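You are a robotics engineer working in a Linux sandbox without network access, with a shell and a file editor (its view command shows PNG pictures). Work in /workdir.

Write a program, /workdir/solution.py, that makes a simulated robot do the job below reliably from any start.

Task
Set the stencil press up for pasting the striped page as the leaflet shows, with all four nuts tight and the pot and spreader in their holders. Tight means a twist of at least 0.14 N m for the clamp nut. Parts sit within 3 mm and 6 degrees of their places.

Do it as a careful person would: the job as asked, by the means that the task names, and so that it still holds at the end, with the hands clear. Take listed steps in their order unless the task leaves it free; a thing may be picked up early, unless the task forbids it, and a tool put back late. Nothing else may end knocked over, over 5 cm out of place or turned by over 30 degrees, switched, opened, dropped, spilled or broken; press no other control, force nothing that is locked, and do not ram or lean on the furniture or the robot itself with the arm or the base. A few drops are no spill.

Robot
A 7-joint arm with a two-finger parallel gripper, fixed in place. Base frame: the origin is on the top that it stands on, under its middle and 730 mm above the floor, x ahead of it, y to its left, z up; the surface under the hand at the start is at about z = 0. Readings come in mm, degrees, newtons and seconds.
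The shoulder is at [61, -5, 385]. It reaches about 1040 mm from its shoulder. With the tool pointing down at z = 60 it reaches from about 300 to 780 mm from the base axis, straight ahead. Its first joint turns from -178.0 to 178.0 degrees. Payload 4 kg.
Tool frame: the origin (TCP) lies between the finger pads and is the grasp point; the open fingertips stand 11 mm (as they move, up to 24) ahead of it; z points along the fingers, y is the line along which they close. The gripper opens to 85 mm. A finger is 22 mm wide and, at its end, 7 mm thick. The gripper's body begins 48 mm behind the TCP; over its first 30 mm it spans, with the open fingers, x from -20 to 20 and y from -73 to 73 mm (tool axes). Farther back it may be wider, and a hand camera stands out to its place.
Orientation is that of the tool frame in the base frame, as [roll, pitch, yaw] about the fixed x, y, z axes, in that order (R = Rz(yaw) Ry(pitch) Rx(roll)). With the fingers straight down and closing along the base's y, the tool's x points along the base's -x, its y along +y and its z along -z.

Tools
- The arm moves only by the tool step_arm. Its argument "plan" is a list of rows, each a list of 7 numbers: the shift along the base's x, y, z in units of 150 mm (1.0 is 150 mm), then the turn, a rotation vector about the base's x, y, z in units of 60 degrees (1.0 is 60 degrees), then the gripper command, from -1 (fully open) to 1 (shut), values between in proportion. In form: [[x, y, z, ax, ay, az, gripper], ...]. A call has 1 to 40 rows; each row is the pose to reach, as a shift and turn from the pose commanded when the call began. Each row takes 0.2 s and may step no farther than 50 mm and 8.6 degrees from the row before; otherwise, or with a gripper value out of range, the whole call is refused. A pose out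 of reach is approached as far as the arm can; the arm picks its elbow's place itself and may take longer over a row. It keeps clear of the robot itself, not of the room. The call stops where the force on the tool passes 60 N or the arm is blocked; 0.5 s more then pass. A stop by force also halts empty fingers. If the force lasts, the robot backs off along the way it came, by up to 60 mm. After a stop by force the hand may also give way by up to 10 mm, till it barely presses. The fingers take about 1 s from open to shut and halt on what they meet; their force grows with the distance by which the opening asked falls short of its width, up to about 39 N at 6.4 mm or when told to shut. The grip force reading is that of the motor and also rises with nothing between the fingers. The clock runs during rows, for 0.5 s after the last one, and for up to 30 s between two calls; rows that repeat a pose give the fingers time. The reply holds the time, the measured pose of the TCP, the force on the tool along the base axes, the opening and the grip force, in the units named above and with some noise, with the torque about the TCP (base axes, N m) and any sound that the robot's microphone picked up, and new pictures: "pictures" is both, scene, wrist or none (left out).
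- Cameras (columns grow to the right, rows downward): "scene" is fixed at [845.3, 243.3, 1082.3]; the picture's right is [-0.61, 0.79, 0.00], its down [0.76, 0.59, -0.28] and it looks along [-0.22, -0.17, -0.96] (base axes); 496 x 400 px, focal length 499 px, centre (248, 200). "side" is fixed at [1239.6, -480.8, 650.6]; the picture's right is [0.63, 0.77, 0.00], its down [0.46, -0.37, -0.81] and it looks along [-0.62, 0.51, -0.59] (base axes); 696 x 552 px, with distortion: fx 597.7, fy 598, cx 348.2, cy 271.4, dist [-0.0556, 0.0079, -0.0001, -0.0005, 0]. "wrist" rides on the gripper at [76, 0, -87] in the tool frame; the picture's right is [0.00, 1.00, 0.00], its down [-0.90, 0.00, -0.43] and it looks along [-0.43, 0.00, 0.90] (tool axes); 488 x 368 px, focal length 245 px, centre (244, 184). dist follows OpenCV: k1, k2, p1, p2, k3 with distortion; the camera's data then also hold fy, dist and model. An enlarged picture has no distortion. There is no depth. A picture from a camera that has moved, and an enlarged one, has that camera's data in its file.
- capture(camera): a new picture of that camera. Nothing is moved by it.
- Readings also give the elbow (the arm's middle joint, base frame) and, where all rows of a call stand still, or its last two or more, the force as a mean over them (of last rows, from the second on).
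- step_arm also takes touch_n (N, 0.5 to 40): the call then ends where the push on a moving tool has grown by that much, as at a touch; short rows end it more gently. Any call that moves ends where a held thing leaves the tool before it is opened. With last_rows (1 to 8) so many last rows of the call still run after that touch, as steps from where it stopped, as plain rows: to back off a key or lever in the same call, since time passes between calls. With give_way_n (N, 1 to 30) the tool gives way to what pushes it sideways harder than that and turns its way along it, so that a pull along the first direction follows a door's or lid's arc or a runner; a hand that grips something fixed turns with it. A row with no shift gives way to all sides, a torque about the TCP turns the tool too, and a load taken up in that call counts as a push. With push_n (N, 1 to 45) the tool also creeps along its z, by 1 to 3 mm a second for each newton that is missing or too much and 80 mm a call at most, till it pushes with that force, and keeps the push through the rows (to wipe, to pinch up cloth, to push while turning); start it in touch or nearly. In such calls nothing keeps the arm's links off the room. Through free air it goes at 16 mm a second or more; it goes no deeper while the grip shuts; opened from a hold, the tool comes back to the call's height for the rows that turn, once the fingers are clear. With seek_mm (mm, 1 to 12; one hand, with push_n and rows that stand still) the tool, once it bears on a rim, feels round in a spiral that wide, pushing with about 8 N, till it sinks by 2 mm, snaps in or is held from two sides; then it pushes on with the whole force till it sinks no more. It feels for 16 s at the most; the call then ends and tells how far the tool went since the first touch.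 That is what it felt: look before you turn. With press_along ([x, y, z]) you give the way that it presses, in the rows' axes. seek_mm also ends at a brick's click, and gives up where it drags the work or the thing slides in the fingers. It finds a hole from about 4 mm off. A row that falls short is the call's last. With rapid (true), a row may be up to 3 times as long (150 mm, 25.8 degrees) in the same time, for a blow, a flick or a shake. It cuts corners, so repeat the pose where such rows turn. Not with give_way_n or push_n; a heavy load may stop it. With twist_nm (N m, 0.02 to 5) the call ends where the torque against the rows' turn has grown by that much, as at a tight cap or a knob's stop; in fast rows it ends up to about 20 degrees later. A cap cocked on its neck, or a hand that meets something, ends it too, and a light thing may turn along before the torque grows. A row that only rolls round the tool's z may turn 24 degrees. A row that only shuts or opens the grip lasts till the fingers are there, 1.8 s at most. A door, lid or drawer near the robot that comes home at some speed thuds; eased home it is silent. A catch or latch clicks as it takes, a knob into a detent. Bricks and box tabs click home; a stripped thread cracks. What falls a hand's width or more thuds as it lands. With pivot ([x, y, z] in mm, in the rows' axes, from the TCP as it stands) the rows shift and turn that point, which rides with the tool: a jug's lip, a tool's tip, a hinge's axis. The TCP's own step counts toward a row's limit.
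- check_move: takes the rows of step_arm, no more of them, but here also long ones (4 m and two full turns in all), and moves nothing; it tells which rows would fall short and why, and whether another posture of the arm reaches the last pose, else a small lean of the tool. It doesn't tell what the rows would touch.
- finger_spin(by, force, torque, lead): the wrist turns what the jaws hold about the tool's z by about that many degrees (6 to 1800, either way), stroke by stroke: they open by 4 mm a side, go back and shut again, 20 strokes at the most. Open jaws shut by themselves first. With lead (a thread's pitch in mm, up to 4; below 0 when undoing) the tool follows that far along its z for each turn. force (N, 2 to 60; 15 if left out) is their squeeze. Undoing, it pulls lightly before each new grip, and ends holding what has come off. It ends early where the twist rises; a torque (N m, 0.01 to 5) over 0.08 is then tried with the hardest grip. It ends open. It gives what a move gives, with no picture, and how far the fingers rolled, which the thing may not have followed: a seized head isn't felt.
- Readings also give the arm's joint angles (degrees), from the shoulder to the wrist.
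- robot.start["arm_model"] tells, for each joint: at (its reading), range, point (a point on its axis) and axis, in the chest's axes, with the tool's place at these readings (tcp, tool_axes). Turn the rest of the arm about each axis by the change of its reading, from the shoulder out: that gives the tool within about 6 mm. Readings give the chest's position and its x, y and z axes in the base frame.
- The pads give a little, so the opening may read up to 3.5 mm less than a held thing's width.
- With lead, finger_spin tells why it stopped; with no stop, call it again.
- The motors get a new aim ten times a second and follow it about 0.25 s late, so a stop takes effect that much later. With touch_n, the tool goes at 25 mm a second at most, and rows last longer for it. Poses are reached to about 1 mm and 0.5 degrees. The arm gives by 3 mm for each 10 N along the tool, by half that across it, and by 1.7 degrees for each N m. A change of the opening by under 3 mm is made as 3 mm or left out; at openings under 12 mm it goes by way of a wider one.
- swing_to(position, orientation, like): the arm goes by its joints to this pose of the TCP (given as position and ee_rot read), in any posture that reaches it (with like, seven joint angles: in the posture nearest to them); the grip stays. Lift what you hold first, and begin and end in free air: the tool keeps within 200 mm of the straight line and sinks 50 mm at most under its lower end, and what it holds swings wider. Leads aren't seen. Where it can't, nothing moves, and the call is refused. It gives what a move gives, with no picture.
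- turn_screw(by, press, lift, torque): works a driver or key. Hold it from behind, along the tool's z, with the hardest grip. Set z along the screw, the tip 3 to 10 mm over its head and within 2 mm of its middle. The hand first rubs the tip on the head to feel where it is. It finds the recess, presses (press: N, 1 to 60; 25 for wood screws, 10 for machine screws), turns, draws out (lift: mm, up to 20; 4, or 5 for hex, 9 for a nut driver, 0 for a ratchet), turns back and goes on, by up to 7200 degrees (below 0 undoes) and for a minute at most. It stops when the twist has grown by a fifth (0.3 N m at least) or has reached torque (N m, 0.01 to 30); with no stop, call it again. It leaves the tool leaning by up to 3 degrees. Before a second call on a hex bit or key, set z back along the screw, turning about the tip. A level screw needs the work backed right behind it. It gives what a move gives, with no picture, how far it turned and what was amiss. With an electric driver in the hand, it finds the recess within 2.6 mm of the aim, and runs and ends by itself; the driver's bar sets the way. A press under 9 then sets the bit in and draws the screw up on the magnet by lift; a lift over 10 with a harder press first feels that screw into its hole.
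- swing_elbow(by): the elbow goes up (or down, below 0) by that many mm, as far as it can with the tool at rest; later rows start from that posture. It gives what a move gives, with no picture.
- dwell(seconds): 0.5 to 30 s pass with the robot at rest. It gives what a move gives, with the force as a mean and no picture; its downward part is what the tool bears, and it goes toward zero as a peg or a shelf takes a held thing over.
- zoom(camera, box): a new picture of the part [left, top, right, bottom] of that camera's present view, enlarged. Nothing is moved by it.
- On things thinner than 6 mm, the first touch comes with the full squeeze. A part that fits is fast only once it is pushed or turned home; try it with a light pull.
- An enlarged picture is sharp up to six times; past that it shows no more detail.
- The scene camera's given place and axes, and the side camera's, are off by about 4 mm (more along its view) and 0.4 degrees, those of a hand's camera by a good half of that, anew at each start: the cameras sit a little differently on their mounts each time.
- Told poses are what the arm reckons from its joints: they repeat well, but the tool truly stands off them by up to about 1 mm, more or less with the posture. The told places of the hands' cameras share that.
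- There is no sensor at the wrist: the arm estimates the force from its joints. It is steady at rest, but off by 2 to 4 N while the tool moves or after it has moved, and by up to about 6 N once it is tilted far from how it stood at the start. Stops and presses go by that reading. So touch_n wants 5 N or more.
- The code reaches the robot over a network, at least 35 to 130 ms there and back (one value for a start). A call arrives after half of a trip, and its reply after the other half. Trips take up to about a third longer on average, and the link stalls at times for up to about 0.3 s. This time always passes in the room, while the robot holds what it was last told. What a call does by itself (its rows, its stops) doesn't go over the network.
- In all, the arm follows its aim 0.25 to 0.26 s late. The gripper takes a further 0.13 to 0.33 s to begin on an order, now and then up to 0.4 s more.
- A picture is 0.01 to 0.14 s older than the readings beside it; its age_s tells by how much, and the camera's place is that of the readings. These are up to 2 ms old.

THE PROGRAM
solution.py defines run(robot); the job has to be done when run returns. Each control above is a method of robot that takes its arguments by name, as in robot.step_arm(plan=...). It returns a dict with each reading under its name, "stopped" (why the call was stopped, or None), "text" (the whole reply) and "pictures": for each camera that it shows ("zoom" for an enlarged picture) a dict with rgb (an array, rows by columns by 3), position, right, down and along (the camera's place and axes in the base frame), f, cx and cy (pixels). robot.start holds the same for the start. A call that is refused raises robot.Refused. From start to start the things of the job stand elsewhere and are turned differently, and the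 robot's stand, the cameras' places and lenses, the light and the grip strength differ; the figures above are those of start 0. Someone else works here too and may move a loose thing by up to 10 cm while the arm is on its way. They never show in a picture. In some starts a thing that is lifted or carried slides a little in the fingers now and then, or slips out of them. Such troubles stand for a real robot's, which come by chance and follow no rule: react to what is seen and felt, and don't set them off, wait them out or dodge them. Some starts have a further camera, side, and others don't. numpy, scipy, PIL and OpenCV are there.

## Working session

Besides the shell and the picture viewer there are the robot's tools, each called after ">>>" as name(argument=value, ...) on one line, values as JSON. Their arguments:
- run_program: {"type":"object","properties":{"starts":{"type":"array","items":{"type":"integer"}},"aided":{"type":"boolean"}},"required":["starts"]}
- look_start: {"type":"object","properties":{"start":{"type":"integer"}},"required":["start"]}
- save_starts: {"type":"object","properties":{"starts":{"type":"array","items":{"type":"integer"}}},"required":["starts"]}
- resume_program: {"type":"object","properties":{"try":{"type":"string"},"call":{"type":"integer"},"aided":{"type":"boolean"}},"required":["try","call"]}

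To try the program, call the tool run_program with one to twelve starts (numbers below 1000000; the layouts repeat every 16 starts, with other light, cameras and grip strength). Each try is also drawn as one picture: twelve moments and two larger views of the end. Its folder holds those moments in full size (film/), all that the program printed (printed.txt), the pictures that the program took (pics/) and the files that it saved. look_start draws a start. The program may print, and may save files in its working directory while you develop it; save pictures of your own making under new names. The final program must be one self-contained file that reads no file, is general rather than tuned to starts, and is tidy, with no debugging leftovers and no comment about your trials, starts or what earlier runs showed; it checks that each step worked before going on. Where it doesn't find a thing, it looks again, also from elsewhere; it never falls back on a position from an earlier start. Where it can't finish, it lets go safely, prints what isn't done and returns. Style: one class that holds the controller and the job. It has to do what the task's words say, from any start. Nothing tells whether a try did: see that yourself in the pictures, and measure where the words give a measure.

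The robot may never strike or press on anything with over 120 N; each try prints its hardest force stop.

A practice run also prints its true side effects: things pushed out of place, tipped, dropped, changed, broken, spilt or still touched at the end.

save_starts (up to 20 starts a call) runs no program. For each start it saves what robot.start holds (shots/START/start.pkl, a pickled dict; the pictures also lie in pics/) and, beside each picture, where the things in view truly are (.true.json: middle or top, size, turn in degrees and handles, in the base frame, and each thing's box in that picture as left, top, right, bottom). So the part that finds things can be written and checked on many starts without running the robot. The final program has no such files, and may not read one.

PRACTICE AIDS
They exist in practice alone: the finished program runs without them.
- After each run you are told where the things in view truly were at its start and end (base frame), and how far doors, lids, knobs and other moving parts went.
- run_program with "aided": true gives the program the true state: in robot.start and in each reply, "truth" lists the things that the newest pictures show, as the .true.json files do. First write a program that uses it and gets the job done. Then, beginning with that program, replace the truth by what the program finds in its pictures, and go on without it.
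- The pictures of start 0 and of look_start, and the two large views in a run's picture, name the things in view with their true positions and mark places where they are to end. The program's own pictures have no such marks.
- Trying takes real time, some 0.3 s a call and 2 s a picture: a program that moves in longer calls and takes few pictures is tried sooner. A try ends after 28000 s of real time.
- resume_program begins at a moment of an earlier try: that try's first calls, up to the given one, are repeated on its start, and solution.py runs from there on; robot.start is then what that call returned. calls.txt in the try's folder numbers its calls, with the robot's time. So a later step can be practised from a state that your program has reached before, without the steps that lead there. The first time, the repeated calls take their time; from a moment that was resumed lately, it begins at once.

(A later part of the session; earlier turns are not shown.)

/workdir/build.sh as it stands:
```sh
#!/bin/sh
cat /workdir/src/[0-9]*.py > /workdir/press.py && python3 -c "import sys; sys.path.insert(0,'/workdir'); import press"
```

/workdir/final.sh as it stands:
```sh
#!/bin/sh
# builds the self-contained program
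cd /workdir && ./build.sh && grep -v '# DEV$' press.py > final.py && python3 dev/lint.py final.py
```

>>> run_program(starts=[64,66,67,69,72,75,76,77])

```text
start 64: the program ran to its end; ended at 306 s after 249 calls; force stops 0; side effects: none; picture: runs/026_start64/film.png
truly, at the start (base frame, mm): mounted striped page middle [770.0, -100.0, 15.0], turned 135.0 degrees; framed leaf stencil middle [308.0, 152.0, 16.0], turned 135.0 degrees; red register pin middle [493.0, -125.0, 19.0], turned -107.0 degrees; clamp bar middle [675.0, -194.0, 14.0], turned -135.0 degrees; red register pin middle [542.0, -159.0, 19.0], turned -9.0 degrees; clamp bar middle [778.0, -318.0, 14.0], turned 127.0 degrees; sealed paste pot middle [496.0, 339.0, 27.0], turned 77.0 degrees; pink paste spreader middle [394.0, 213.0, 21.0], turned -135.0 degrees; clamp nut middle [713.0, -293.0, 14.0], turned 14.0 degrees; clamp nut middle [620.0, -207.0, 14.0], turned 15.0 degrees; clamp nut middle [789.0, -222.0, 14.0], turned 173.0 degrees; clamp nut middle [875.0, -197.0, 14.0], turned 92.0 degrees; stencil press middle [576.0, 39.0, 28.0], turned 135.0 degrees; pink project board middle [562.0, 25.0, 10.0], turned 135.0 degrees
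truly, at the end (base frame, mm): mounted striped page middle [709.0, -64.0, 36.0], turned 126.0 degrees; framed leaf stencil middle [308.0, 152.0, 16.0], turned 135.0 degrees; red register pin middle [493.0, -125.0, 19.0], turned -107.0 degrees; clamp bar middle [675.0, -194.0, 14.0], turned -135.0 degrees; red register pin middle [542.0, -159.0, 19.0], turned -9.0 degrees; clamp bar middle [778.0, -318.0, 14.0], turned 127.0 degrees; sealed paste pot middle [496.0, 339.0, 27.0], turned 77.0 degrees; pink paste spreader middle [394.0, 213.0, 21.0], turned -135.0 degrees; clamp nut middle [713.0, -293.0, 14.0], turned 14.0 degrees; clamp nut middle [620.0, -207.0, 14.0], turned 15.0 degrees; clamp nut middle [789.0, -222.0, 14.0], turned 173.0 degrees; clamp nut middle [875.0, -197.0, 14.0], turned 92.0 degrees; stencil press middle [576.0, 39.0, 28.0], turned 135.0 degrees; pink project board middle [562.0, 25.0, 10.0], turned 135.0 degrees; press leaflet middle [355.0, -225.0, 133.0], turned 128.0 degrees
FAILS ['page']
END t 305.9 {'ANEW': 3, 'slipped': 1, 'leant': 0, 'REFUSED': 0, 'LANDED': 0, 'SWING STOP': 1, 'NOT ARR': 0, 'fell short': 0, 'MOVED': 0, 'gripped': 1, 'sought': 0, 'Stopped': 1, 'Not done': 1} real 388 views 144 done 0

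start 66: the program ran to its end; ended at 502 s after 331 calls; force stops 0; side effects: none; picture: runs/026_start66/film.png
truly, at the start (base frame, mm): mounted striped page middle [395.0, -204.0, 15.0], turned 45.0 degrees; framed leaf stencil middle [647.0, 258.0, 16.0], turned 45.0 degrees; red register pin middle [515.0, 203.0, 19.0], turned -110.0 degrees; clamp bar middle [191.0, -246.0, 10.0], turned 45.0 degrees; red register pin middle [442.0, 79.0, 19.0], turned 137.0 degrees; clamp bar middle [262.0, -71.0, 14.0], turned 135.0 degrees; sealed paste pot middle [745.0, 76.0, 30.0], turned -21.0 degrees; pink paste spreader middle [708.0, 172.0, 21.0], turned 135.0 degrees; clamp nut middle [303.0, -99.0, 14.0], turned -113.0 degrees; clamp nut middle [306.0, -325.0, 14.0], turned 86.0 degrees; clamp nut middle [317.0, 16.0, 14.0], turned 151.0 degrees; clamp nut middle [198.0, -168.0, 14.0], turned -22.0 degrees; shut purple tin middle [85.0, -269.0, 11.0], turned 57.0 degrees; shut orange tin middle [0.0, -272.0, 11.0], turned 25.0 degrees
truly, at the end (base frame, mm): mounted striped page middle [509.0, -35.0, 26.0], turned 45.0 degrees; framed leaf stencil middle [579.0, -27.0, 50.0], turned 47.0 degrees; red register pin middle [484.0, 50.0, 23.0], turned -128.0 degrees; clamp bar middle [191.0, -246.0, 10.0], turned 45.0 degrees; red register pin middle [424.0, -10.0, 23.0], turned 111.0 degrees; clamp bar middle [262.0, -71.0, 14.0], turned 135.0 degrees; sealed paste pot middle [745.0, 76.0, 30.0], turned -21.0 degrees; pink paste spreader middle [708.0, 172.0, 21.0], turned 135.0 degrees; clamp nut middle [303.0, -99.0, 14.0], turned -113.0 degrees; clamp nut middle [306.0, -325.0, 14.0], turned 86.0 degrees; clamp nut middle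 [317.0, 16.0, 14.0], turned 151.0 degrees; clamp nut middle [198.0, -168.0, 14.0], turned -22.0 degrees; stencil press middle [534.0, -10.0, 28.0], turned 45.0 degrees; pink project board middle [520.0, 4.0, 10.0], turned 45.0 degrees; press leaflet middle [288.0, 229.0, 133.0], turned 40.0 degrees
FAILS ['stencil']
END t 502.4 {'ANEW': 5, 'slipped': 3, 'leant': 0, 'REFUSED': 0, 'LANDED': 0, 'SWING STOP': 0, 'NOT ARR': 0, 'fell short': 0, 'MOVED': 0, 'gripped': 7, 'sought': 0, 'Stopped': 1, 'Not done': 1} real 640 views 129 done 3

start 67: the program ran to its end; ended at 626 s after 727 calls; force stops 0; side effects: none; picture: runs/026_start67/film.png
truly, at the start (base frame, mm): mounted striped page middle [524.0, 135.0, 15.0], turned 90.0 degrees; framed leaf stencil middle [375.0, 640.0, 16.0], turned 90.0 degrees; red register pin middle [483.0, 529.0, 19.0], turned 174.0 degrees; clamp bar middle [620.0, 4.0, 14.0], turned 155.0 degrees; red register pin middle [319.0, 124.0, 19.0], turned 1.0 degrees; clamp bar middle [296.0, 77.0, 13.0], turned 93.0 degrees; sealed paste pot middle [569.0, 699.0, 30.0], turned 148.0 degrees; pink paste spreader middle [479.0, 622.0, 21.0], turned 180.0 degrees; clamp nut middle [367.0, -12.0, 14.0], turned 167.0 degrees; clamp nut middle [516.0, 49.0, 14.0], turned 158.0 degrees; clamp nut middle [321.0, 182.0, 14.0], turned 118.0 degrees; clamp nut middle [427.0, 36.0, 14.0], turned 173.0 degrees; shut purple tin middle [350.0, -130.0, 11.0], turned 102.0 degrees; shut orange tin middle [292.0, -192.0, 11.0], turned 70.0 degrees; shut green tin middle [243.0, -125.0, 11.0], turned 95.0 degrees
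truly, at the end (base frame, mm): mounted striped page middle [484.0, 336.0, 26.0], turned 90.0 degrees; framed leaf stencil middle [546.0, 515.0, 39.0], turned 99.0 degrees; red register pin middle [407.0, 293.0, 23.0], turned 44.0 degrees; clamp bar middle [620.0, 4.0, 14.0], turned 155.0 degrees; red register pin middle [407.0, 377.0, 23.0], turned 48.0 degrees; clamp bar middle [296.0, 77.0, 13.0], turned 93.0 degrees; sealed paste pot middle [569.0, 699.0, 30.0], turned 148.0 degrees; pink paste spreader middle [481.0, 623.0, 21.0], turned 179.0 degrees; clamp nut middle [367.0, -12.0, 14.0], turned 167.0 degrees; clamp nut middle [516.0, 49.0, 14.0], turned 158.0 degrees; clamp nut middle [321.0, 182.0, 14.0], turned 118.0 degrees; clamp nut middle [427.0, 36.0, 14.0], turned 173.0 degrees; stencil press middle [485.0, 370.0, 28.0], turned 90.0 degrees; pink project board middle [465.0, 370.0, 10.0], turned 90.0 degrees; press leaflet middle [157.0, 412.0, 133.0], turned 83.0 degrees
FAILS ['stencil']
END t 626.1 {'ANEW': 5, 'slipped': 3, 'leant': 0, 'REFUSED': 0, 'LANDED': 0, 'SWING STOP': 0, 'NOT ARR': 0, 'fell short': 0, 'MOVED': 0, 'gripped': 7, 'sought': 0, 'Stopped': 1, 'Not done': 1} real 955 views 493 done 3

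start 69: the program ran to its end; ended at 1038 s after 909 calls; force stops 0; side effects: none; picture: runs/026_start69/film.png
truly, at the start (base frame, mm): mounted striped page middle [325.0, -275.0, 15.0], turned 45.0 degrees; framed leaf stencil middle [576.0, 187.0, 16.0], turned 45.0 degrees; red register pin middle [208.0, -92.0, 19.0], turned -153.0 degrees; clamp bar middle [81.0, -247.0, 14.0], turned 21.0 degrees; red register pin middle [644.0, 23.0, 19.0], turned 87.0 degrees; clamp bar middle [192.0, -175.0, 14.0], turned -169.0 degrees; sealed paste pot middle [766.0, 1.0, 27.0], turned 144.0 degrees; pink paste spreader middle [637.0, 101.0, 21.0], turned 135.0 degrees; clamp nut middle [398.0, -365.0, 6.0], turned -133.0 degrees; clamp nut middle [255.0, -373.0, 14.0], turned 82.0 degrees; clamp nut middle [205.0, -382.0, 14.0], turned 37.0 degrees; clamp nut middle [273.0, -469.0, 8.0], turned 143.0 degrees; stencil press middle [463.0, -81.0, 28.0], turned 45.0 degrees; pink project board middle [449.0, -67.0, 10.0], turned 45.0 degrees; shut purple tin middle [14.0, -339.0, 11.0], turned 57.0 degrees
truly, at the end (base frame, mm): mounted striped page middle [438.0, -106.0, 26.0], turned 45.0 degrees; framed leaf stencil middle [451.0, -119.0, 30.0], turned 45.0 degrees; red register pin middle [354.0, -81.0, 23.0], turned -111.0 degrees; clamp bar middle [506.0, -66.0, 31.0], turned 46.0 degrees; red register pin middle [413.0, -22.0, 23.0], turned 87.0 degrees; clamp bar middle [397.0, -173.0, 31.0], turned -135.0 degrees; sealed paste pot middle [504.0, 15.0, 33.0], turned 112.0 degrees; pink paste spreader middle [582.0, 8.0, 14.0], turned -135.0 degrees; clamp nut middle [368.0, -143.0, 49.0], turned 127.0 degrees; clamp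 nut middle [535.0, -95.0, 49.0], turned 154.0 degrees; clamp nut middle [475.0, -36.0, 49.0], turned 54.0 degrees; clamp nut middle [427.0, -203.0, 49.0], turned 141.0 degrees; stencil press middle [463.0, -82.0, 28.0], turned 45.0 degrees; pink project board middle [449.0, -67.0, 10.0], turned 45.0 degrees; press leaflet middle [294.0, 209.0, 133.0], turned 50.0 degrees
FAILS ['spreader']
END t 1038.0 {'ANEW': 10, 'slipped': 8, 'leant': 0, 'REFUSED': 0, 'LANDED': 0, 'SWING STOP': 0, 'NOT ARR': 0, 'fell short': 0, 'MOVED': 0, 'gripped': 20, 'sought': 0, 'Stopped': 0, 'Not done': 1} real 1366 views 451 done 11

start 72: the program ran to its end; ended at 1706 s after 1023 calls; force stops 0; side effects: none; picture: runs/026_start72/film.png
truly, at the start (base frame, mm): mounted striped page middle [699.0, -99.0, 15.0], turned 135.0 degrees; framed leaf stencil middle [237.0, 152.0, 16.0], turned 135.0 degrees; red register pin middle [315.0, -9.0, 19.0], turned 121.0 degrees; clamp bar middle [683.0, -246.0, 14.0], turned -39.0 degrees; red register pin middle [527.0, -182.0, 19.0], turned 0.0 degrees; clamp bar middle [564.0, -291.0, 13.0], turned 129.0 degrees; sealed paste pot middle [433.0, 292.0, 30.0], turned 90.0 degrees; pink paste spreader middle [323.0, 213.0, 21.0], turned -135.0 degrees; clamp nut middle [848.0, -109.0, 14.0], turned 151.0 degrees; clamp nut middle [752.0, -299.0, 6.0], turned -47.0 degrees; clamp nut middle [634.0, -362.0, 6.0], turned 152.0 degrees; clamp nut middle [513.0, -254.0, 6.0], turned 61.0 degrees; stencil press middle [506.0, 39.0, 28.0], turned 135.0 degrees; pink project board middle [491.0, 25.0, 10.0], turned 135.0 degrees; press leaflet middle [271.0, -218.0, 133.0], turned 132.0 degrees
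truly, at the end (base frame, mm): mounted striped page middle [530.0, 13.0, 26.0], turned 135.0 degrees; framed leaf stencil middle [543.0, 27.0, 30.0], turned 135.0 degrees; red register pin middle [505.0, -71.0, 23.0], turned -156.0 degrees; clamp bar middle [597.0, -27.0, 31.0], turned 135.0 degrees; red register pin middle [445.0, -12.0, 23.0], turned 5.0 degrees; clamp bar middle [490.0, 81.0, 31.0], turned 135.0 degrees; sealed paste pot middle [409.0, 79.0, 33.0], turned 105.0 degrees; pink paste spreader middle [476.0, 147.0, 63.0], turned 135.0 degrees; clamp nut middle [519.0, 110.0, 49.0], turned 158.0 degrees; clamp nut middle [460.0, 50.0, 49.0], turned -47.0 degrees; clamp nut middle [567.0, -57.0, 49.0], turned 113.0 degrees; clamp nut middle [626.0, 2.0, 49.0], turned -157.0 degrees; stencil press middle [505.0, 38.0, 28.0], turned 135.0 degrees; pink project board middle [491.0, 25.0, 10.0], turned 135.0 degrees; press leaflet middle [271.0, -218.0, 133.0], turned 132.0 degrees
FAILS []
END t 1706.5 {'ANEW': 11, 'slipped': 8, 'leant': 0, 'REFUSED': 0, 'LANDED': 0, 'SWING STOP': 0, 'NOT ARR': 0, 'fell short': 2, 'MOVED': 0, 'gripped': 32, 'sought': 1, 'Stopped': 0, 'Not done': 0} real 2130 views 276 done 12

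start 75: the program ran to its end; ended at 371 s after 346 calls; force stops 0; side effects: none; picture: runs/026_start75/film.png
truly, at the start (base frame, mm): mounted striped page middle [424.0, 135.0, 15.0], turned 90.0 degrees; framed leaf stencil middle [275.0, 640.0, 16.0], turned 90.0 degrees; red register pin middle [253.0, 441.0, 19.0], turned 137.0 degrees; clamp bar middle [290.0, 135.0, 14.0], turned 180.0 degrees; red register pin middle [359.0, 529.0, 19.0], turned -133.0 degrees; clamp bar middle [228.0, 57.0, 14.0], turned 163.0 degrees; sealed paste pot middle [515.0, 661.0, 30.0], turned -165.0 degrees; pink paste spreader middle [379.0, 622.0, 21.0], turned 180.0 degrees; clamp nut middle [288.0, -44.0, 10.0], turned -1.0 degrees; clamp nut middle [436.0, -7.0, 14.0], turned -120.0 degrees; clamp nut middle [212.0, 211.0, 14.0], turned 114.0 degrees; clamp nut middle [540.0, 96.0, 6.0], turned 2.0 degrees
truly, at the end (base frame, mm): mounted striped page middle [435.0, 233.0, 42.0], turned 90.0 degrees; framed leaf stencil middle [275.0, 640.0, 16.0], turned 90.0 degrees; red register pin middle [253.0, 441.0, 19.0], turned 137.0 degrees; clamp bar middle [290.0, 135.0, 14.0], turned 180.0 degrees; red register pin middle [359.0, 529.0, 19.0], turned -133.0 degrees; clamp bar middle [228.0, 57.0, 14.0], turned 163.0 degrees; sealed paste pot middle [515.0, 661.0, 30.0], turned -165.0 degrees; pink paste spreader middle [379.0, 622.0, 21.0], turned 180.0 degrees; clamp nut middle [288.0, -44.0, 10.0], turned -1.0 degrees; clamp nut middle [436.0, -7.0, 14.0], turned -120.0 degrees; clamp nut middle [212.0, 211.0, 14.0], turned 114.0 degrees; clamp nut middle [540.0, 96.0, 6.0], turned 2.0 degrees; stencil press middle [385.0, 370.0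, 28.0], turned 90.0 degrees; pink project board middle [365.0, 370.0, 10.0], turned 90.0 degrees; press leaflet middle [45.0, 449.0, 133.0], turned 81.0 degrees
FAILS ['page']
END t 370.6 {'ANEW': 4, 'slipped': 1, 'leant': 0, 'REFUSED': 0, 'LANDED': 0, 'SWING STOP': 0, 'NOT ARR': 0, 'fell short': 0, 'MOVED': 0, 'gripped': 1, 'sought': 0, 'Stopped': 1, 'Not done': 1} real 518 views 231 done 0

start 76: the program ran to its end; ended at 529 s after 399 calls; force stops 0; side effects: none; picture: runs/026_start76/film.png
truly, at the start (base frame, mm): mounted striped page middle [395.0, -204.0, 15.0], turned 45.0 degrees; framed leaf stencil middle [647.0, 258.0, 16.0], turned 45.0 degrees; red register pin middle [578.0, 166.0, 19.0], turned 91.0 degrees; clamp bar middle [301.0, -110.0, 14.0], turned 135.0 degrees; red register pin middle [356.0, 74.0, 11.0], turned -131.0 degrees; clamp bar middle [225.0, -64.0, 14.0], turned 66.0 degrees; sealed paste pot middle [780.0, 18.0, 27.0], turned -61.0 degrees; pink paste spreader middle [708.0, 172.0, 21.0], turned 135.0 degrees; clamp nut middle [357.0, -367.0, 14.0], turned -3.0 degrees; clamp nut middle [220.0, -176.0, 14.0], turned 12.0 degrees; clamp nut middle [201.0, -265.0, 6.0], turned -4.0 degrees; clamp nut middle [159.0, -116.0, 6.0], turned 23.0 degrees; stencil press middle [534.0, -11.0, 28.0], turned 45.0 degrees; pink project board middle [520.0, 4.0, 10.0], turned 45.0 degrees
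truly, at the end (base frame, mm): mounted striped page middle [509.0, -35.0, 26.0], turned 45.0 degrees; framed leaf stencil middle [579.0, -22.0, 51.0], turned 44.0 degrees; red register pin middle [484.0, 49.0, 23.0], turned 82.0 degrees; clamp bar middle [301.0, -110.0, 14.0], turned 135.0 degrees; red register pin middle [424.0, -10.0, 23.0], turned -79.0 degrees; clamp bar middle [225.0, -64.0, 14.0], turned 66.0 degrees; sealed paste pot middle [780.0, 18.0, 27.0], turned -61.0 degrees; pink paste spreader middle [708.0, 172.0, 21.0], turned 135.0 degrees; clamp nut middle [357.0, -367.0, 14.0], turned -3.0 degrees; clamp nut middle [220.0, -176.0, 14.0], turned 12.0 degrees; clamp nut middle [201.0, -265.0, 6.0], turned -4.0 degrees; clamp nut middle [159.0, -116.0, 6.0], turned 23.0 degrees; stencil press middle [534.0, -11.0, 28.0], turned 45.0 degrees; pink project board middle [520.0, 4.0, 10.0], turned 45.0 degrees; press leaflet middle [364.0, 258.0, 133.0], turned 45.0 degrees
FAILS ['stencil']
END t 528.7 {'ANEW': 6, 'slipped': 3, 'leant': 0, 'REFUSED': 0, 'LANDED': 0, 'SWING STOP': 0, 'NOT ARR': 0, 'fell short': 0, 'MOVED': 0, 'gripped': 6, 'sought': 0, 'Stopped': 1, 'Not done': 1} real 676 views 193 done 3

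start 77: the program ran to its end; ended at 2271 s after 1764 calls; force stops 0; side effects: sp spreader on the floor; picture: runs/026_start77/film.png
truly, at the start (base frame, mm): mounted striped page middle [699.0, -100.0, 15.0], turned 135.0 degrees; framed leaf stencil middle [237.0, 152.0, 16.0], turned 135.0 degrees; red register pin middle [503.0, -148.0, 19.0], turned 92.0 degrees; clamp bar middle [605.0, -194.0, 14.0], turned -135.0 degrees; red register pin middle [345.0, -62.0, 11.0], turned 22.0 degrees; clamp bar middle [625.0, -348.0, 11.0], turned -143.0 degrees; sealed paste pot middle [363.0, 286.0, 30.0], turned -109.0 degrees; pink paste spreader middle [323.0, 213.0, 21.0], turned -135.0 degrees; clamp nut middle [684.0, -328.0, 14.0], turned 136.0 degrees; clamp nut middle [643.0, -284.0, 14.0], turned 21.0 degrees; clamp nut middle [473.0, -182.0, 14.0], turned -58.0 degrees; clamp nut middle [595.0, -238.0, 14.0], turned 137.0 degrees; press leaflet middle [293.0, -245.0, 133.0], turned 134.0 degrees; stencil press middle [506.0, 39.0, 28.0], turned 135.0 degrees; pink project board middle [491.0, 25.0, 10.0], turned 135.0 degrees
truly, at the end (base frame, mm): mounted striped page middle [529.0, 13.0, 26.0], turned 135.0 degrees; framed leaf stencil middle [543.0, 27.0, 30.0], turned 135.0 degrees; red register pin middle [505.0, -71.0, 23.0], turned 74.0 degrees; clamp bar middle [637.0, -106.0, 14.0], turned 112.0 degrees; red register pin middle [445.0, -11.0, 23.0], turned 20.0 degrees; clamp bar middle [625.0, -348.0, 11.0], turned -143.0 degrees; sealed paste pot middle [408.0, 79.0, 33.0], turned -118.0 degrees; pink paste spreader middle [209.0, 492.0, -724.0], turned 141.0 degrees; clamp nut middle [459.0, 51.0, 49.0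], turned 143.0 degrees; clamp nut middle [519.0, 110.0, 49.0], turned 32.0 degrees; clamp nut middle [626.0, 3.0, 49.0], turned -46.0 degrees; clamp nut middle [567.0, -57.0, 49.0], turned 171.0 degrees; stencil press middle [505.0, 39.0, 28.0], turned 135.0 degrees; pink project board middle [491.0, 25.0, 10.0], turned 135.0 degrees; press leaflet middle [293.0, -245.0, 133.0], turned 134.0 degrees
FAILS ['bar', 'bar', 'spreader']
END t 2271.4 {'ANEW': 43, 'slipped': 8, 'leant': 0, 'REFUSED': 0, 'LANDED': 2, 'SWING STOP': 0, 'NOT ARR': 0, 'fell short': 0, 'MOVED': 0, 'gripped': 18, 'sought': 0, 'Stopped': 0, 'Not done': 1} real 2432 views 1002 done 9
```

```bash
cd /workdir; for s in 64 75 66 67 76; do echo "--- $s"; k=page; [ $s = 66 -o $s = 67 -o $s = 76 ] && k=stencil; awk "/^== $k/{f=1} f" runs/026_start$s/log.txt | grep -v "\] press\|^gauge\|checkpoint" | grep "$k\|ANEW\|FAIL\|STOP\|gripped" | cut -c1-170 | head -32; done
```

```text
--- 64
== page [-35.   1.] t=59.0
MOVE page t=59.0 cost 0.7 stage False  from tilt 0 post [-13.  73.  47.   0.  60. -32.] to tilt 0 post [ -5.  54.  98.  -0.  28. -40.] grip [ -0.   -77.    30.07]
  [31] page 0.96 [-234.51  -38.33    8.01] z[0. 0. 1.] yaw 0.0
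MOVE page t=65.2 cost 0.6 stage False  from tilt 0 post [-13.  73.  47.   0.  59. -32.] to tilt 0 post [ -5.  54.  98.  -0.  28. -40.] grip [ -0.   -77.    30.07]
  [32] page 0.96 [-234.58  -38.65    8.01] z[0. 0. 1.] yaw 0.1
  gripped t=72.0 F [1.0, 1.2, 0.7] T [-0.17, 0.19, 0.14] op 14.0 gf 24.8 
  SWING STOP the held thing left the tool; the commanded pose is now the measured one [3.0, -1.0, -0.2] [ -8.3  54.1   1.8  73.   -2.1  48.9 -34.6] [ -6.  46.   0.  93.  
The page slipped out of the fingers.
  ANEW t 81.3
    sight page 0.77 [-165.2  -26. ]
    sight page 0.68 [-168.2  -20. ]
    sight page 0.52 [-159.2  -17. ]
    sight page 0.46 [-171.2  -74. ]
  [34] page 0.29 [-162.66  -26.71   15.15] z[-0.37  0.07  0.92] yaw -8.8
  [35] page 0.15 [-174.49  -21.94    8.  ] z[0. 0. 1.] yaw -12.3
  [36] page 0.41 [-157.72  -18.72    8.  ] z[0. 0. 1.] yaw -5.6
  [37] page 0.09 [-178.83  -73.75    8.01] z[0. 0. 1.] yaw 169.5
    sight page 0.87 [-157.  -26.]
    sight page 0.73 [-160.  -20.]
    sight page 0.54 [-166.  -74.]
    sight page 0.51 [-163.  -14.]
  [40] page 0.00 [-157.  -26.   11.] z[ 0. -0.  1.] yaw -12.0
  [41] page 0.00 [-160.  -20.   11.] z[ 0. -0.  1.] yaw -12.0
  [42] page 0.13 [-167.91  -75.94    8.  ] z[0. 0. 1.] yaw 167.2
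  [43] page 0.00 [-163.  -14.   11.] z[ 0. -0.  1.] yaw -4.0
    sight page 0.71 [-165.  -26.]
    sight page 0.62 [-183.  -17.]
    sight page 0.51 [-162.  -17.]
  [45] page 0.24 [-166.11  -24.67    8.  ] z[0. 0. 1.] yaw -4.9
  [46] page 0.23 [-183.75  -17.21    8.  ] z[0. 0. 1.] yaw -15.2
  [47] page 0.25 [-165.47  -17.49    8.  ] z[0. 0. 1.] yaw -5.1
    sight page 0.67 [-171.  -20.]
--- 75
== page [-35.   1.] t=65.9
MOVE page t=65.9 cost 2.2 stage False  from tilt 0 post [ 25.  49. 131.   0.   0.  65.] to tilt 0 post [ 53.  50. 113.  -0.  18.  37.] grip [ 0.   77.   30.07]
  [54] page 0.96 [-234.78  -37.6     7.85] z[0. 0. 1.] yaw -0.0
MOVE page t=78.5 cost 1.4 stage False  from tilt 0 post [ 25.  49. 131.  -0.  -0.  65.] to tilt 0 post [ 53.  50. 113.  -0.  18.  37.] grip [ 0.   77.   30.07]
  [55] page 0.96 [-234.82  -37.86    7.85] z[0. 0. 1.] yaw -0.0
  gripped t=85.0 F [-0.4, 0.0, 0.7] T [-0.06, -0.2, 0.25] op 13.9 gf 29.2 
DROP page [-117.2   -49.93   93.13] z[-0.04  0.06  1.  ] yaw -0.2 t 90.0
The page slipped out of the fingers.
  ANEW t 93.7
    sight page 0.86 [-129.26  -53.  ]
    sight page 0.71 [-135.26  -47.  ]
    sight page 0.50 [-132.26 -101.  ]
    sight page 0.50 [-135.26  -41.  ]
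  [57] page 0.46 [-131.41  -53.24   21.8 ] z[-0.49  0.01  0.87] yaw 0.0
  [58] page 0.51 [-136.72  -48.07   22.06] z[-0.18 -0.    0.98] yaw -0.1
  [59] page 0.31 [-136.51 -102.15   16.81] z[0. 0. 1.] yaw 179.9
  [60] page 0.16 [-133.49  -43.82   19.27] z[0.11 0.14 0.98] yaw -9.3
    sight page 0.81 [-148.45  -41.79]
    sight page 0.69 [-148.45  -35.79]
    sight page 0.56 [-136.45  -29.79]
    sight page 0.49 [-130.45  -86.79]
  [62] page 0.16 [-148.19  -40.51    7.81] z[0. 0. 1.] yaw 16.9
  [63] page 0.09 [-146.64  -38.4     7.81] z[0. 0. 1.] yaw 10.0
  [64] page 0.12 [-137.37  -32.      7.8 ] z[0. 0. 1.] yaw 14.5
  [65] page 0.13 [-126.88  -88.13   21.8 ] z[0. 0. 1.] yaw -159.5
    sight page 0.80 [-149.13  -40.97]
    sight page 0.66 [-149.13  -34.97]
    sight page 0.54 [-137.13  -28.97]
    sight page 0.49 [-131.13  -85.97]
    sight page 0.45 [-152.13  -28.97]
  [67] page 0.00 [-149.13  -40.97   11.  ] z[0. 0. 1.] yaw 16.0
  [68] page 0.16 [-153.1   -37.64    7.81] z[0. 0. 1.] yaw 5.2
--- 66
== stencil [-35. -18.] t=291.8
MOVE stencil t=291.8 cost 0.5 stage False  from tilt 0 post [19. 72. 51.  0. 57. 26.] to tilt 0 post [-10.  55.  93.  -0.  32.  55.] grip [  0.   -56.    29.09]
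  [69] stencil 0.95 [270.68 108.64   7.98] z[0. 0. 1.] yaw 0.0
MOVE stencil t=299.0 cost 0.4 stage False  from tilt 0 post [19. 72. 51.  0. 57. 26.] to tilt 0 post [-10.  55.  93.  -0.  32.  55.] grip [  0.   -56.    29.09]
  [70] stencil 0.97 [270.05 109.48   7.98] z[0. 0. 1.] yaw 0.0
  gripped t=305.7 F [-0.7, -0.1, 2.6] T [0.16, -0.15, 0.03] op 12.0 gf 27.9 
DROP stencil [ 20.84 -31.94  97.85] z[-0.04  0.05  1.  ] yaw 0.6 t 312.3
The stencil slipped out of the fingers.
  ANEW t 315.9
    sight stencil 0.54 [ 21.13 -53.  ]
  [72] stencil 0.21 [ 22.89 -49.16  19.  ] z[0. 0. 1.] yaw -1.8
    sight stencil 0.39 [  2. -44.]
    sight stencil 0.50 [ 21. -50.]
  [76] stencil 0.25 [ 22.97 -47.39  21.75] z[0. 0. 1.] yaw -0.2
    sight stencil 0.36 [-25. -53.]
  [81] stencil 0.30 [-12.71 -47.94  22.38] z[-0.03 -0.08  1.  ] yaw -2.6
    sight stencil 0.51 [ 21. -26.]
    sight stencil 0.36 [174.  16.]
  [84] stencil 0.14 [ 19.43 -33.13  21.5 ] z[0. 0. 1.] yaw -174.2
    sight stencil 0.47 [ 39. -62.]
  [86] stencil 0.11 [ 32.12 -55.47  23.67] z[-0.21  0.05  0.98] yaw 1.0
  [87] stencil 0.32 [-34.57 -18.    22.17] z[-0.01  0.    1.  ] yaw 0.0
  [88] stencil 0.30 [-35.36 -17.45  20.99] z[-0.01  0.01  1.  ] yaw -0.0
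  [89] stencil 0.29 [-34.49 -17.16  23.34] z[ 0.03 -0.01  1.  ] yaw -0.8
  [90] stencil 0.19 [-34.62 -16.9   21.6 ] z[0.02 0.   1.  ] yaw 0.7
  [91] stencil 0.19 [-34.01 -16.07  21.76] z[0. 0. 1.] yaw 0.7
  ANEW t 382.8
    sight stencil 0.49 [ 25. -53.]
  [93] stencil 0.22 [ 26.3  -49.21  22.  ] z[0. 0. 1.] yaw -2.3
    sight stencil 0.53 [ 24. -50.]
  [97] stencil 0.28 [ 23.44 -50.81  21.75] z[0. 0. 1.] yaw -179.2
    sight stencil 0.36 [-25. -53.]
--- 67
== stencil [-35. -18.] t=269.1
MOVE stencil t=269.1 cost 1.4 stage False  from tilt 10 post [57. 76. 40. -6. 55. 29.] to tilt 10 post [29. 60. 79. -9. 36. 58.] grip [ -1.56 -56.    30.95]
  [64] stencil 0.95 [269.72 110.39   7.84] z[0. 0. 1.] yaw 0.0
MOVE stencil t=275.6 cost 1.4 stage False  from tilt 10 post [57. 76. 41. -6. 55. 29.] to tilt 10 post [29. 60. 79. -9. 36. 58.] grip [ -1.56 -56.    30.95]
  [65] stencil 0.94 [269.87 110.12   7.85] z[0. 0. 1.] yaw -0.0
  gripped t=282.3 F [1.3, 0.5, 0.2] T [-0.11, 0.09, 0.14] op 12.0 gf 29.1 
DROP stencil [140.16   4.2  107.69] z[-0.05  0.05  1.  ] yaw 0.5 t 287.4
The stencil slipped out of the fingers.
  ANEW t 291.1
    sight stencil 0.71 [142.84 -62.  ]
  [67] stencil 0.30 [143.77 -61.85   7.94] z[0. 0. 1.] yaw 9.2
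    sight stencil 0.61 [143. -62.]
  [94] stencil 0.00 [143. -62.  11.] z[0. 0. 1.] yaw 8.0
    sight stencil 0.78 [153. -62.]
    sight stencil 0.35 [ 18. -77.]
  [128] stencil 0.21 [151.61 -58.51  10.28] z[ 0.06 -0.17  0.98] yaw 8.6
  [129] stencil 0.06 [ 12.33 -76.56  23.74] z[0. 0. 1.] yaw -174.4
    sight stencil 0.53 [144. -59.]
    sight stencil 0.75 [153. -32.]
    sight stencil 0.36 [ 159. -104.]
    sight stencil 0.35 [ 21. -65.]
  [204] stencil 0.16 [154.31 -32.89   7.73] z[ 0.03 -0.06  1.  ] yaw 2.2
  [205] stencil 0.08 [ 160.08 -102.31    7.95] z[0. 0. 1.] yaw -174.7
  [206] stencil 0.03 [ 23.26 -78.88  24.67] z[0.09 0.16 0.98] yaw 1.9
  [218] stencil 0.29 [-34.66 -18.66  21.61] z[-0. -0.  1.] yaw 0.1
  [219] stencil 0.23 [-34.43 -17.58  22.99] z[-0.01  0.01  1.  ] yaw 0.0
  [220] stencil 0.27 [-35.01 -18.15  21.79] z[-0.01 -0.    1.  ] yaw -0.5
  [221] stencil 0.26 [-34.4  -17.87  21.97] z[0.02 0.01 1.  ] yaw -0.7
  [222] stencil 0.34 [-32.44 -16.37  22.74] z[0. 0. 1.] yaw 0.2
  ANEW t 408.7
    sight stencil 0.78 [154. -62.]
  [224] stencil 0.14 [154.27 -59.95   9.22] z[ 0.09 -0.19  0.98] yaw -171.0
--- 76
== stencil [-35. -18.] t=306.0
MOVE stencil t=306.0 cost 0.4 stage False  from tilt 0 post [19. 72. 51. -0. 57. 26.] to tilt 0 post [-10.  55.  93.  -0.  32.  55.] grip [  0.   -56.    29.09]
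  [129] stencil 0.95 [269.6  110.15   7.96] z[0. 0. 1.] yaw 0.0
MOVE stencil t=314.2 cost 0.4 stage False  from tilt 0 post [19. 72. 51.  0. 57. 26.] to tilt 0 post [-10.  55.  93.  -0.  32.  55.] grip [  0.   -56.    29.09]
  [130] stencil 0.96 [269.73 110.39   7.96] z[0. 0. 1.] yaw 0.0
  gripped t=321.2 F [-1.9, -0.5, 1.0] T [0.2, -0.27, 0.02] op 12.0 gf 27.8 
DROP stencil [ 27.5  -30.09  98.73] z[-0.05  0.05  1.  ] yaw 0.1 t 328.1
The stencil slipped out of the fingers.
  ANEW t 332.0
    sight stencil 0.56 [ 27.35 -50.  ]
  [132] stencil 0.21 [ 27.07 -45.92  21.99] z[0. 0. 1.] yaw -4.3
    sight stencil 0.40 [  5. -41.]
    sight stencil 0.52 [ 27. -47.]
  [136] stencil 0.24 [ 26.98 -45.38  21.99] z[0. 0. 1.] yaw -3.7
    sight stencil 0.39 [ 37. -29.]
    sight stencil 0.36 [-98. -29.]
  [139] stencil 0.33 [ 24.07 -44.95  25.68] z[ 0.06 -0.1   0.99] yaw -178.8
  [140] stencil 0.27 [-103.31  -33.39   21.99] z[0. 0. 1.] yaw 0.5
    sight stencil 0.36 [-19. -50.]
  [143] stencil 0.23 [  1.58 -45.4   23.56] z[-0.15 -0.01  0.99] yaw -3.0
    sight stencil 0.53 [ 27. -20.]
    sight stencil 0.36 [180.  16.]
  [146] stencil 0.11 [ 25.76 -25.73  22.97] z[-0.25 -0.1   0.96] yaw -1.6
    sight stencil 0.45 [ 24. -56.]
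  [148] stencil 0.16 [ 19.17 -50.36  21.74] z[0. 0. 1.] yaw 172.5
  [149] stencil 0.28 [-34.84 -18.54  22.1 ] z[-0. -0.  1.] yaw -0.1
  [150] stencil 0.23 [-35.19 -17.41  22.07] z[-0.    0.01  1.  ] yaw -0.8
  [151] stencil 0.27 [-35.5  -18.04  24.17] z[ 0.02 -0.    1.  ] yaw -0.3
  [152] stencil 0.22 [-33.95 -17.77  21.73] z[0.01 0.01 1.  ] yaw -0.3
  [153] stencil 0.22 [-33.38 -17.29  21.74] z[0. 0. 1.] yaw -0.6
  ANEW t 402.9
    sight stencil 0.51 [ 28. -50.]
```

```bash
cd /workdir && ls && ./final.sh && cp final.py solution.py && wc -l solution.py
```

```text
__pycache__
build.sh
dev
final.py
final.sh
pics
press.py
runs
shots
solution.py
src
src_ctx4
src_ctx5
src_ctx6
start0
tmp
triple blanks 0 lines 1866 prints 3
1866 solution.py
```

>>> run_program(starts=[108,101])

```text
start 108: the program ran to its end; ended at 1454 s after 530 calls; force stops 0; side effects: none; picture: runs/027_start108/film.png
truly, at the start (base frame, mm): mounted striped page middle [395.0, -204.0, 15.0], turned 45.0 degrees; framed leaf stencil middle [647.0, 258.0, 16.0], turned 45.0 degrees; red register pin middle [578.0, 166.0, 19.0], turned 91.0 degrees; clamp bar middle [301.0, -110.0, 14.0], turned 135.0 degrees; red register pin middle [356.0, 74.0, 11.0], turned -131.0 degrees; clamp bar middle [225.0, -64.0, 14.0], turned 66.0 degrees; sealed paste pot middle [780.0, 18.0, 27.0], turned -61.0 degrees; pink paste spreader middle [708.0, 172.0, 21.0], turned 135.0 degrees; clamp nut middle [357.0, -367.0, 14.0], turned -3.0 degrees; clamp nut middle [220.0, -176.0, 14.0], turned 12.0 degrees; clamp nut middle [201.0, -265.0, 6.0], turned -4.0 degrees; clamp nut middle [159.0, -116.0, 6.0], turned 23.0 degrees; press leaflet middle [364.0, 258.0, 133.0],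 turned 45.0 degrees; pink project board middle [520.0, 4.0, 10.0], turned 45.0 degrees; stencil press middle [534.0, -11.0, 28.0], turned 45.0 degrees
truly, at the end (base frame, mm): mounted striped page middle [508.0, -35.0, 26.0], turned 45.0 degrees; framed leaf stencil middle [522.0, -49.0, 29.0], turned 45.0 degrees; red register pin middle [483.0, 49.0, 23.0], turned 73.0 degrees; clamp bar middle [468.0, -103.0, 31.0], turned 45.0 degrees; red register pin middle [424.0, -10.0, 23.0], turned -119.0 degrees; clamp bar middle [576.0, 4.0, 31.0], turned 45.0 degrees; sealed paste pot middle [574.0, 86.0, 33.0], turned 26.0 degrees; pink paste spreader middle [641.0, 19.0, 63.0], turned 46.0 degrees; clamp nut middle [546.0, 35.0, 43.0], turned 9.0 degrees; clamp nut middle [438.0, -73.0, 43.0], turned 17.0 degrees; clamp nut middle [498.0, -132.0, 43.0], turned 28.0 degrees; clamp nut middle [605.0, -25.0, 43.0], turned 17.0 degrees; stencil press middle [534.0, -11.0, 28.0], turned 45.0 degrees; pink project board middle [520.0, 4.0, 10.0], turned 45.0 degrees; press leaflet middle [364.0, 258.0, 133.0], turned 45.0 degrees
The nut slipped out of the fingers.
The nut slipped out of the fingers.
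The press is set up.

start 101: the program ran to its end; ended at 1458 s after 557 calls; force stops 0; side effects: none; picture: runs/027_start101/film.png
truly, at the start (base frame, mm): mounted striped page middle [325.0, -275.0, 15.0], turned 45.0 degrees; framed leaf stencil middle [576.0, 187.0, 16.0], turned 45.0 degrees; red register pin middle [208.0, -92.0, 19.0], turned -153.0 degrees; clamp bar middle [81.0, -247.0, 14.0], turned 21.0 degrees; red register pin middle [644.0, 23.0, 19.0], turned 87.0 degrees; clamp bar middle [192.0, -175.0, 14.0], turned -169.0 degrees; sealed paste pot middle [766.0, 1.0, 27.0], turned 144.0 degrees; pink paste spreader middle [637.0, 101.0, 21.0], turned 135.0 degrees; clamp nut middle [398.0, -365.0, 6.0], turned -133.0 degrees; clamp nut middle [255.0, -373.0, 14.0], turned 82.0 degrees; clamp nut middle [205.0, -382.0, 14.0], turned 37.0 degrees; clamp nut middle [273.0, -469.0, 8.0], turned 143.0 degrees; stencil press middle [463.0, -81.0, 28.0], turned 45.0 degrees; pink project board middle [449.0, -67.0, 10.0], turned 45.0 degrees
truly, at the end (base frame, mm): mounted striped page middle [438.0, -106.0, 26.0], turned 45.0 degrees; framed leaf stencil middle [451.0, -119.0, 29.0], turned 45.0 degrees; red register pin middle [353.0, -81.0, 23.0], turned -140.0 degrees; clamp bar middle [504.0, -66.0, 31.0], turned 45.0 degrees; red register pin middle [413.0, -22.0, 23.0], turned 114.0 degrees; clamp bar middle [397.0, -174.0, 31.0], turned -135.0 degrees; sealed paste pot middle [503.0, 16.0, 33.0], turned 175.0 degrees; pink paste spreader middle [571.0, -52.0, 63.0], turned -135.0 degrees; clamp nut middle [368.0, -143.0, 43.0], turned -139.0 degrees; clamp nut middle [535.0, -95.0, 43.0], turned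 126.0 degrees; clamp nut middle [475.0, -36.0, 43.0], turned -11.0 degrees; clamp nut middle [427.0, -203.0, 43.0], turned 140.0 degrees; stencil press middle [463.0, -82.0, 28.0], turned 45.0 degrees; pink project board middle [449.0, -67.0, 10.0], turned 45.0 degrees; press leaflet middle [294.0, 209.0, 133.0], turned 50.0 degrees
The page slipped out of the fingers.
The press is set up.
```

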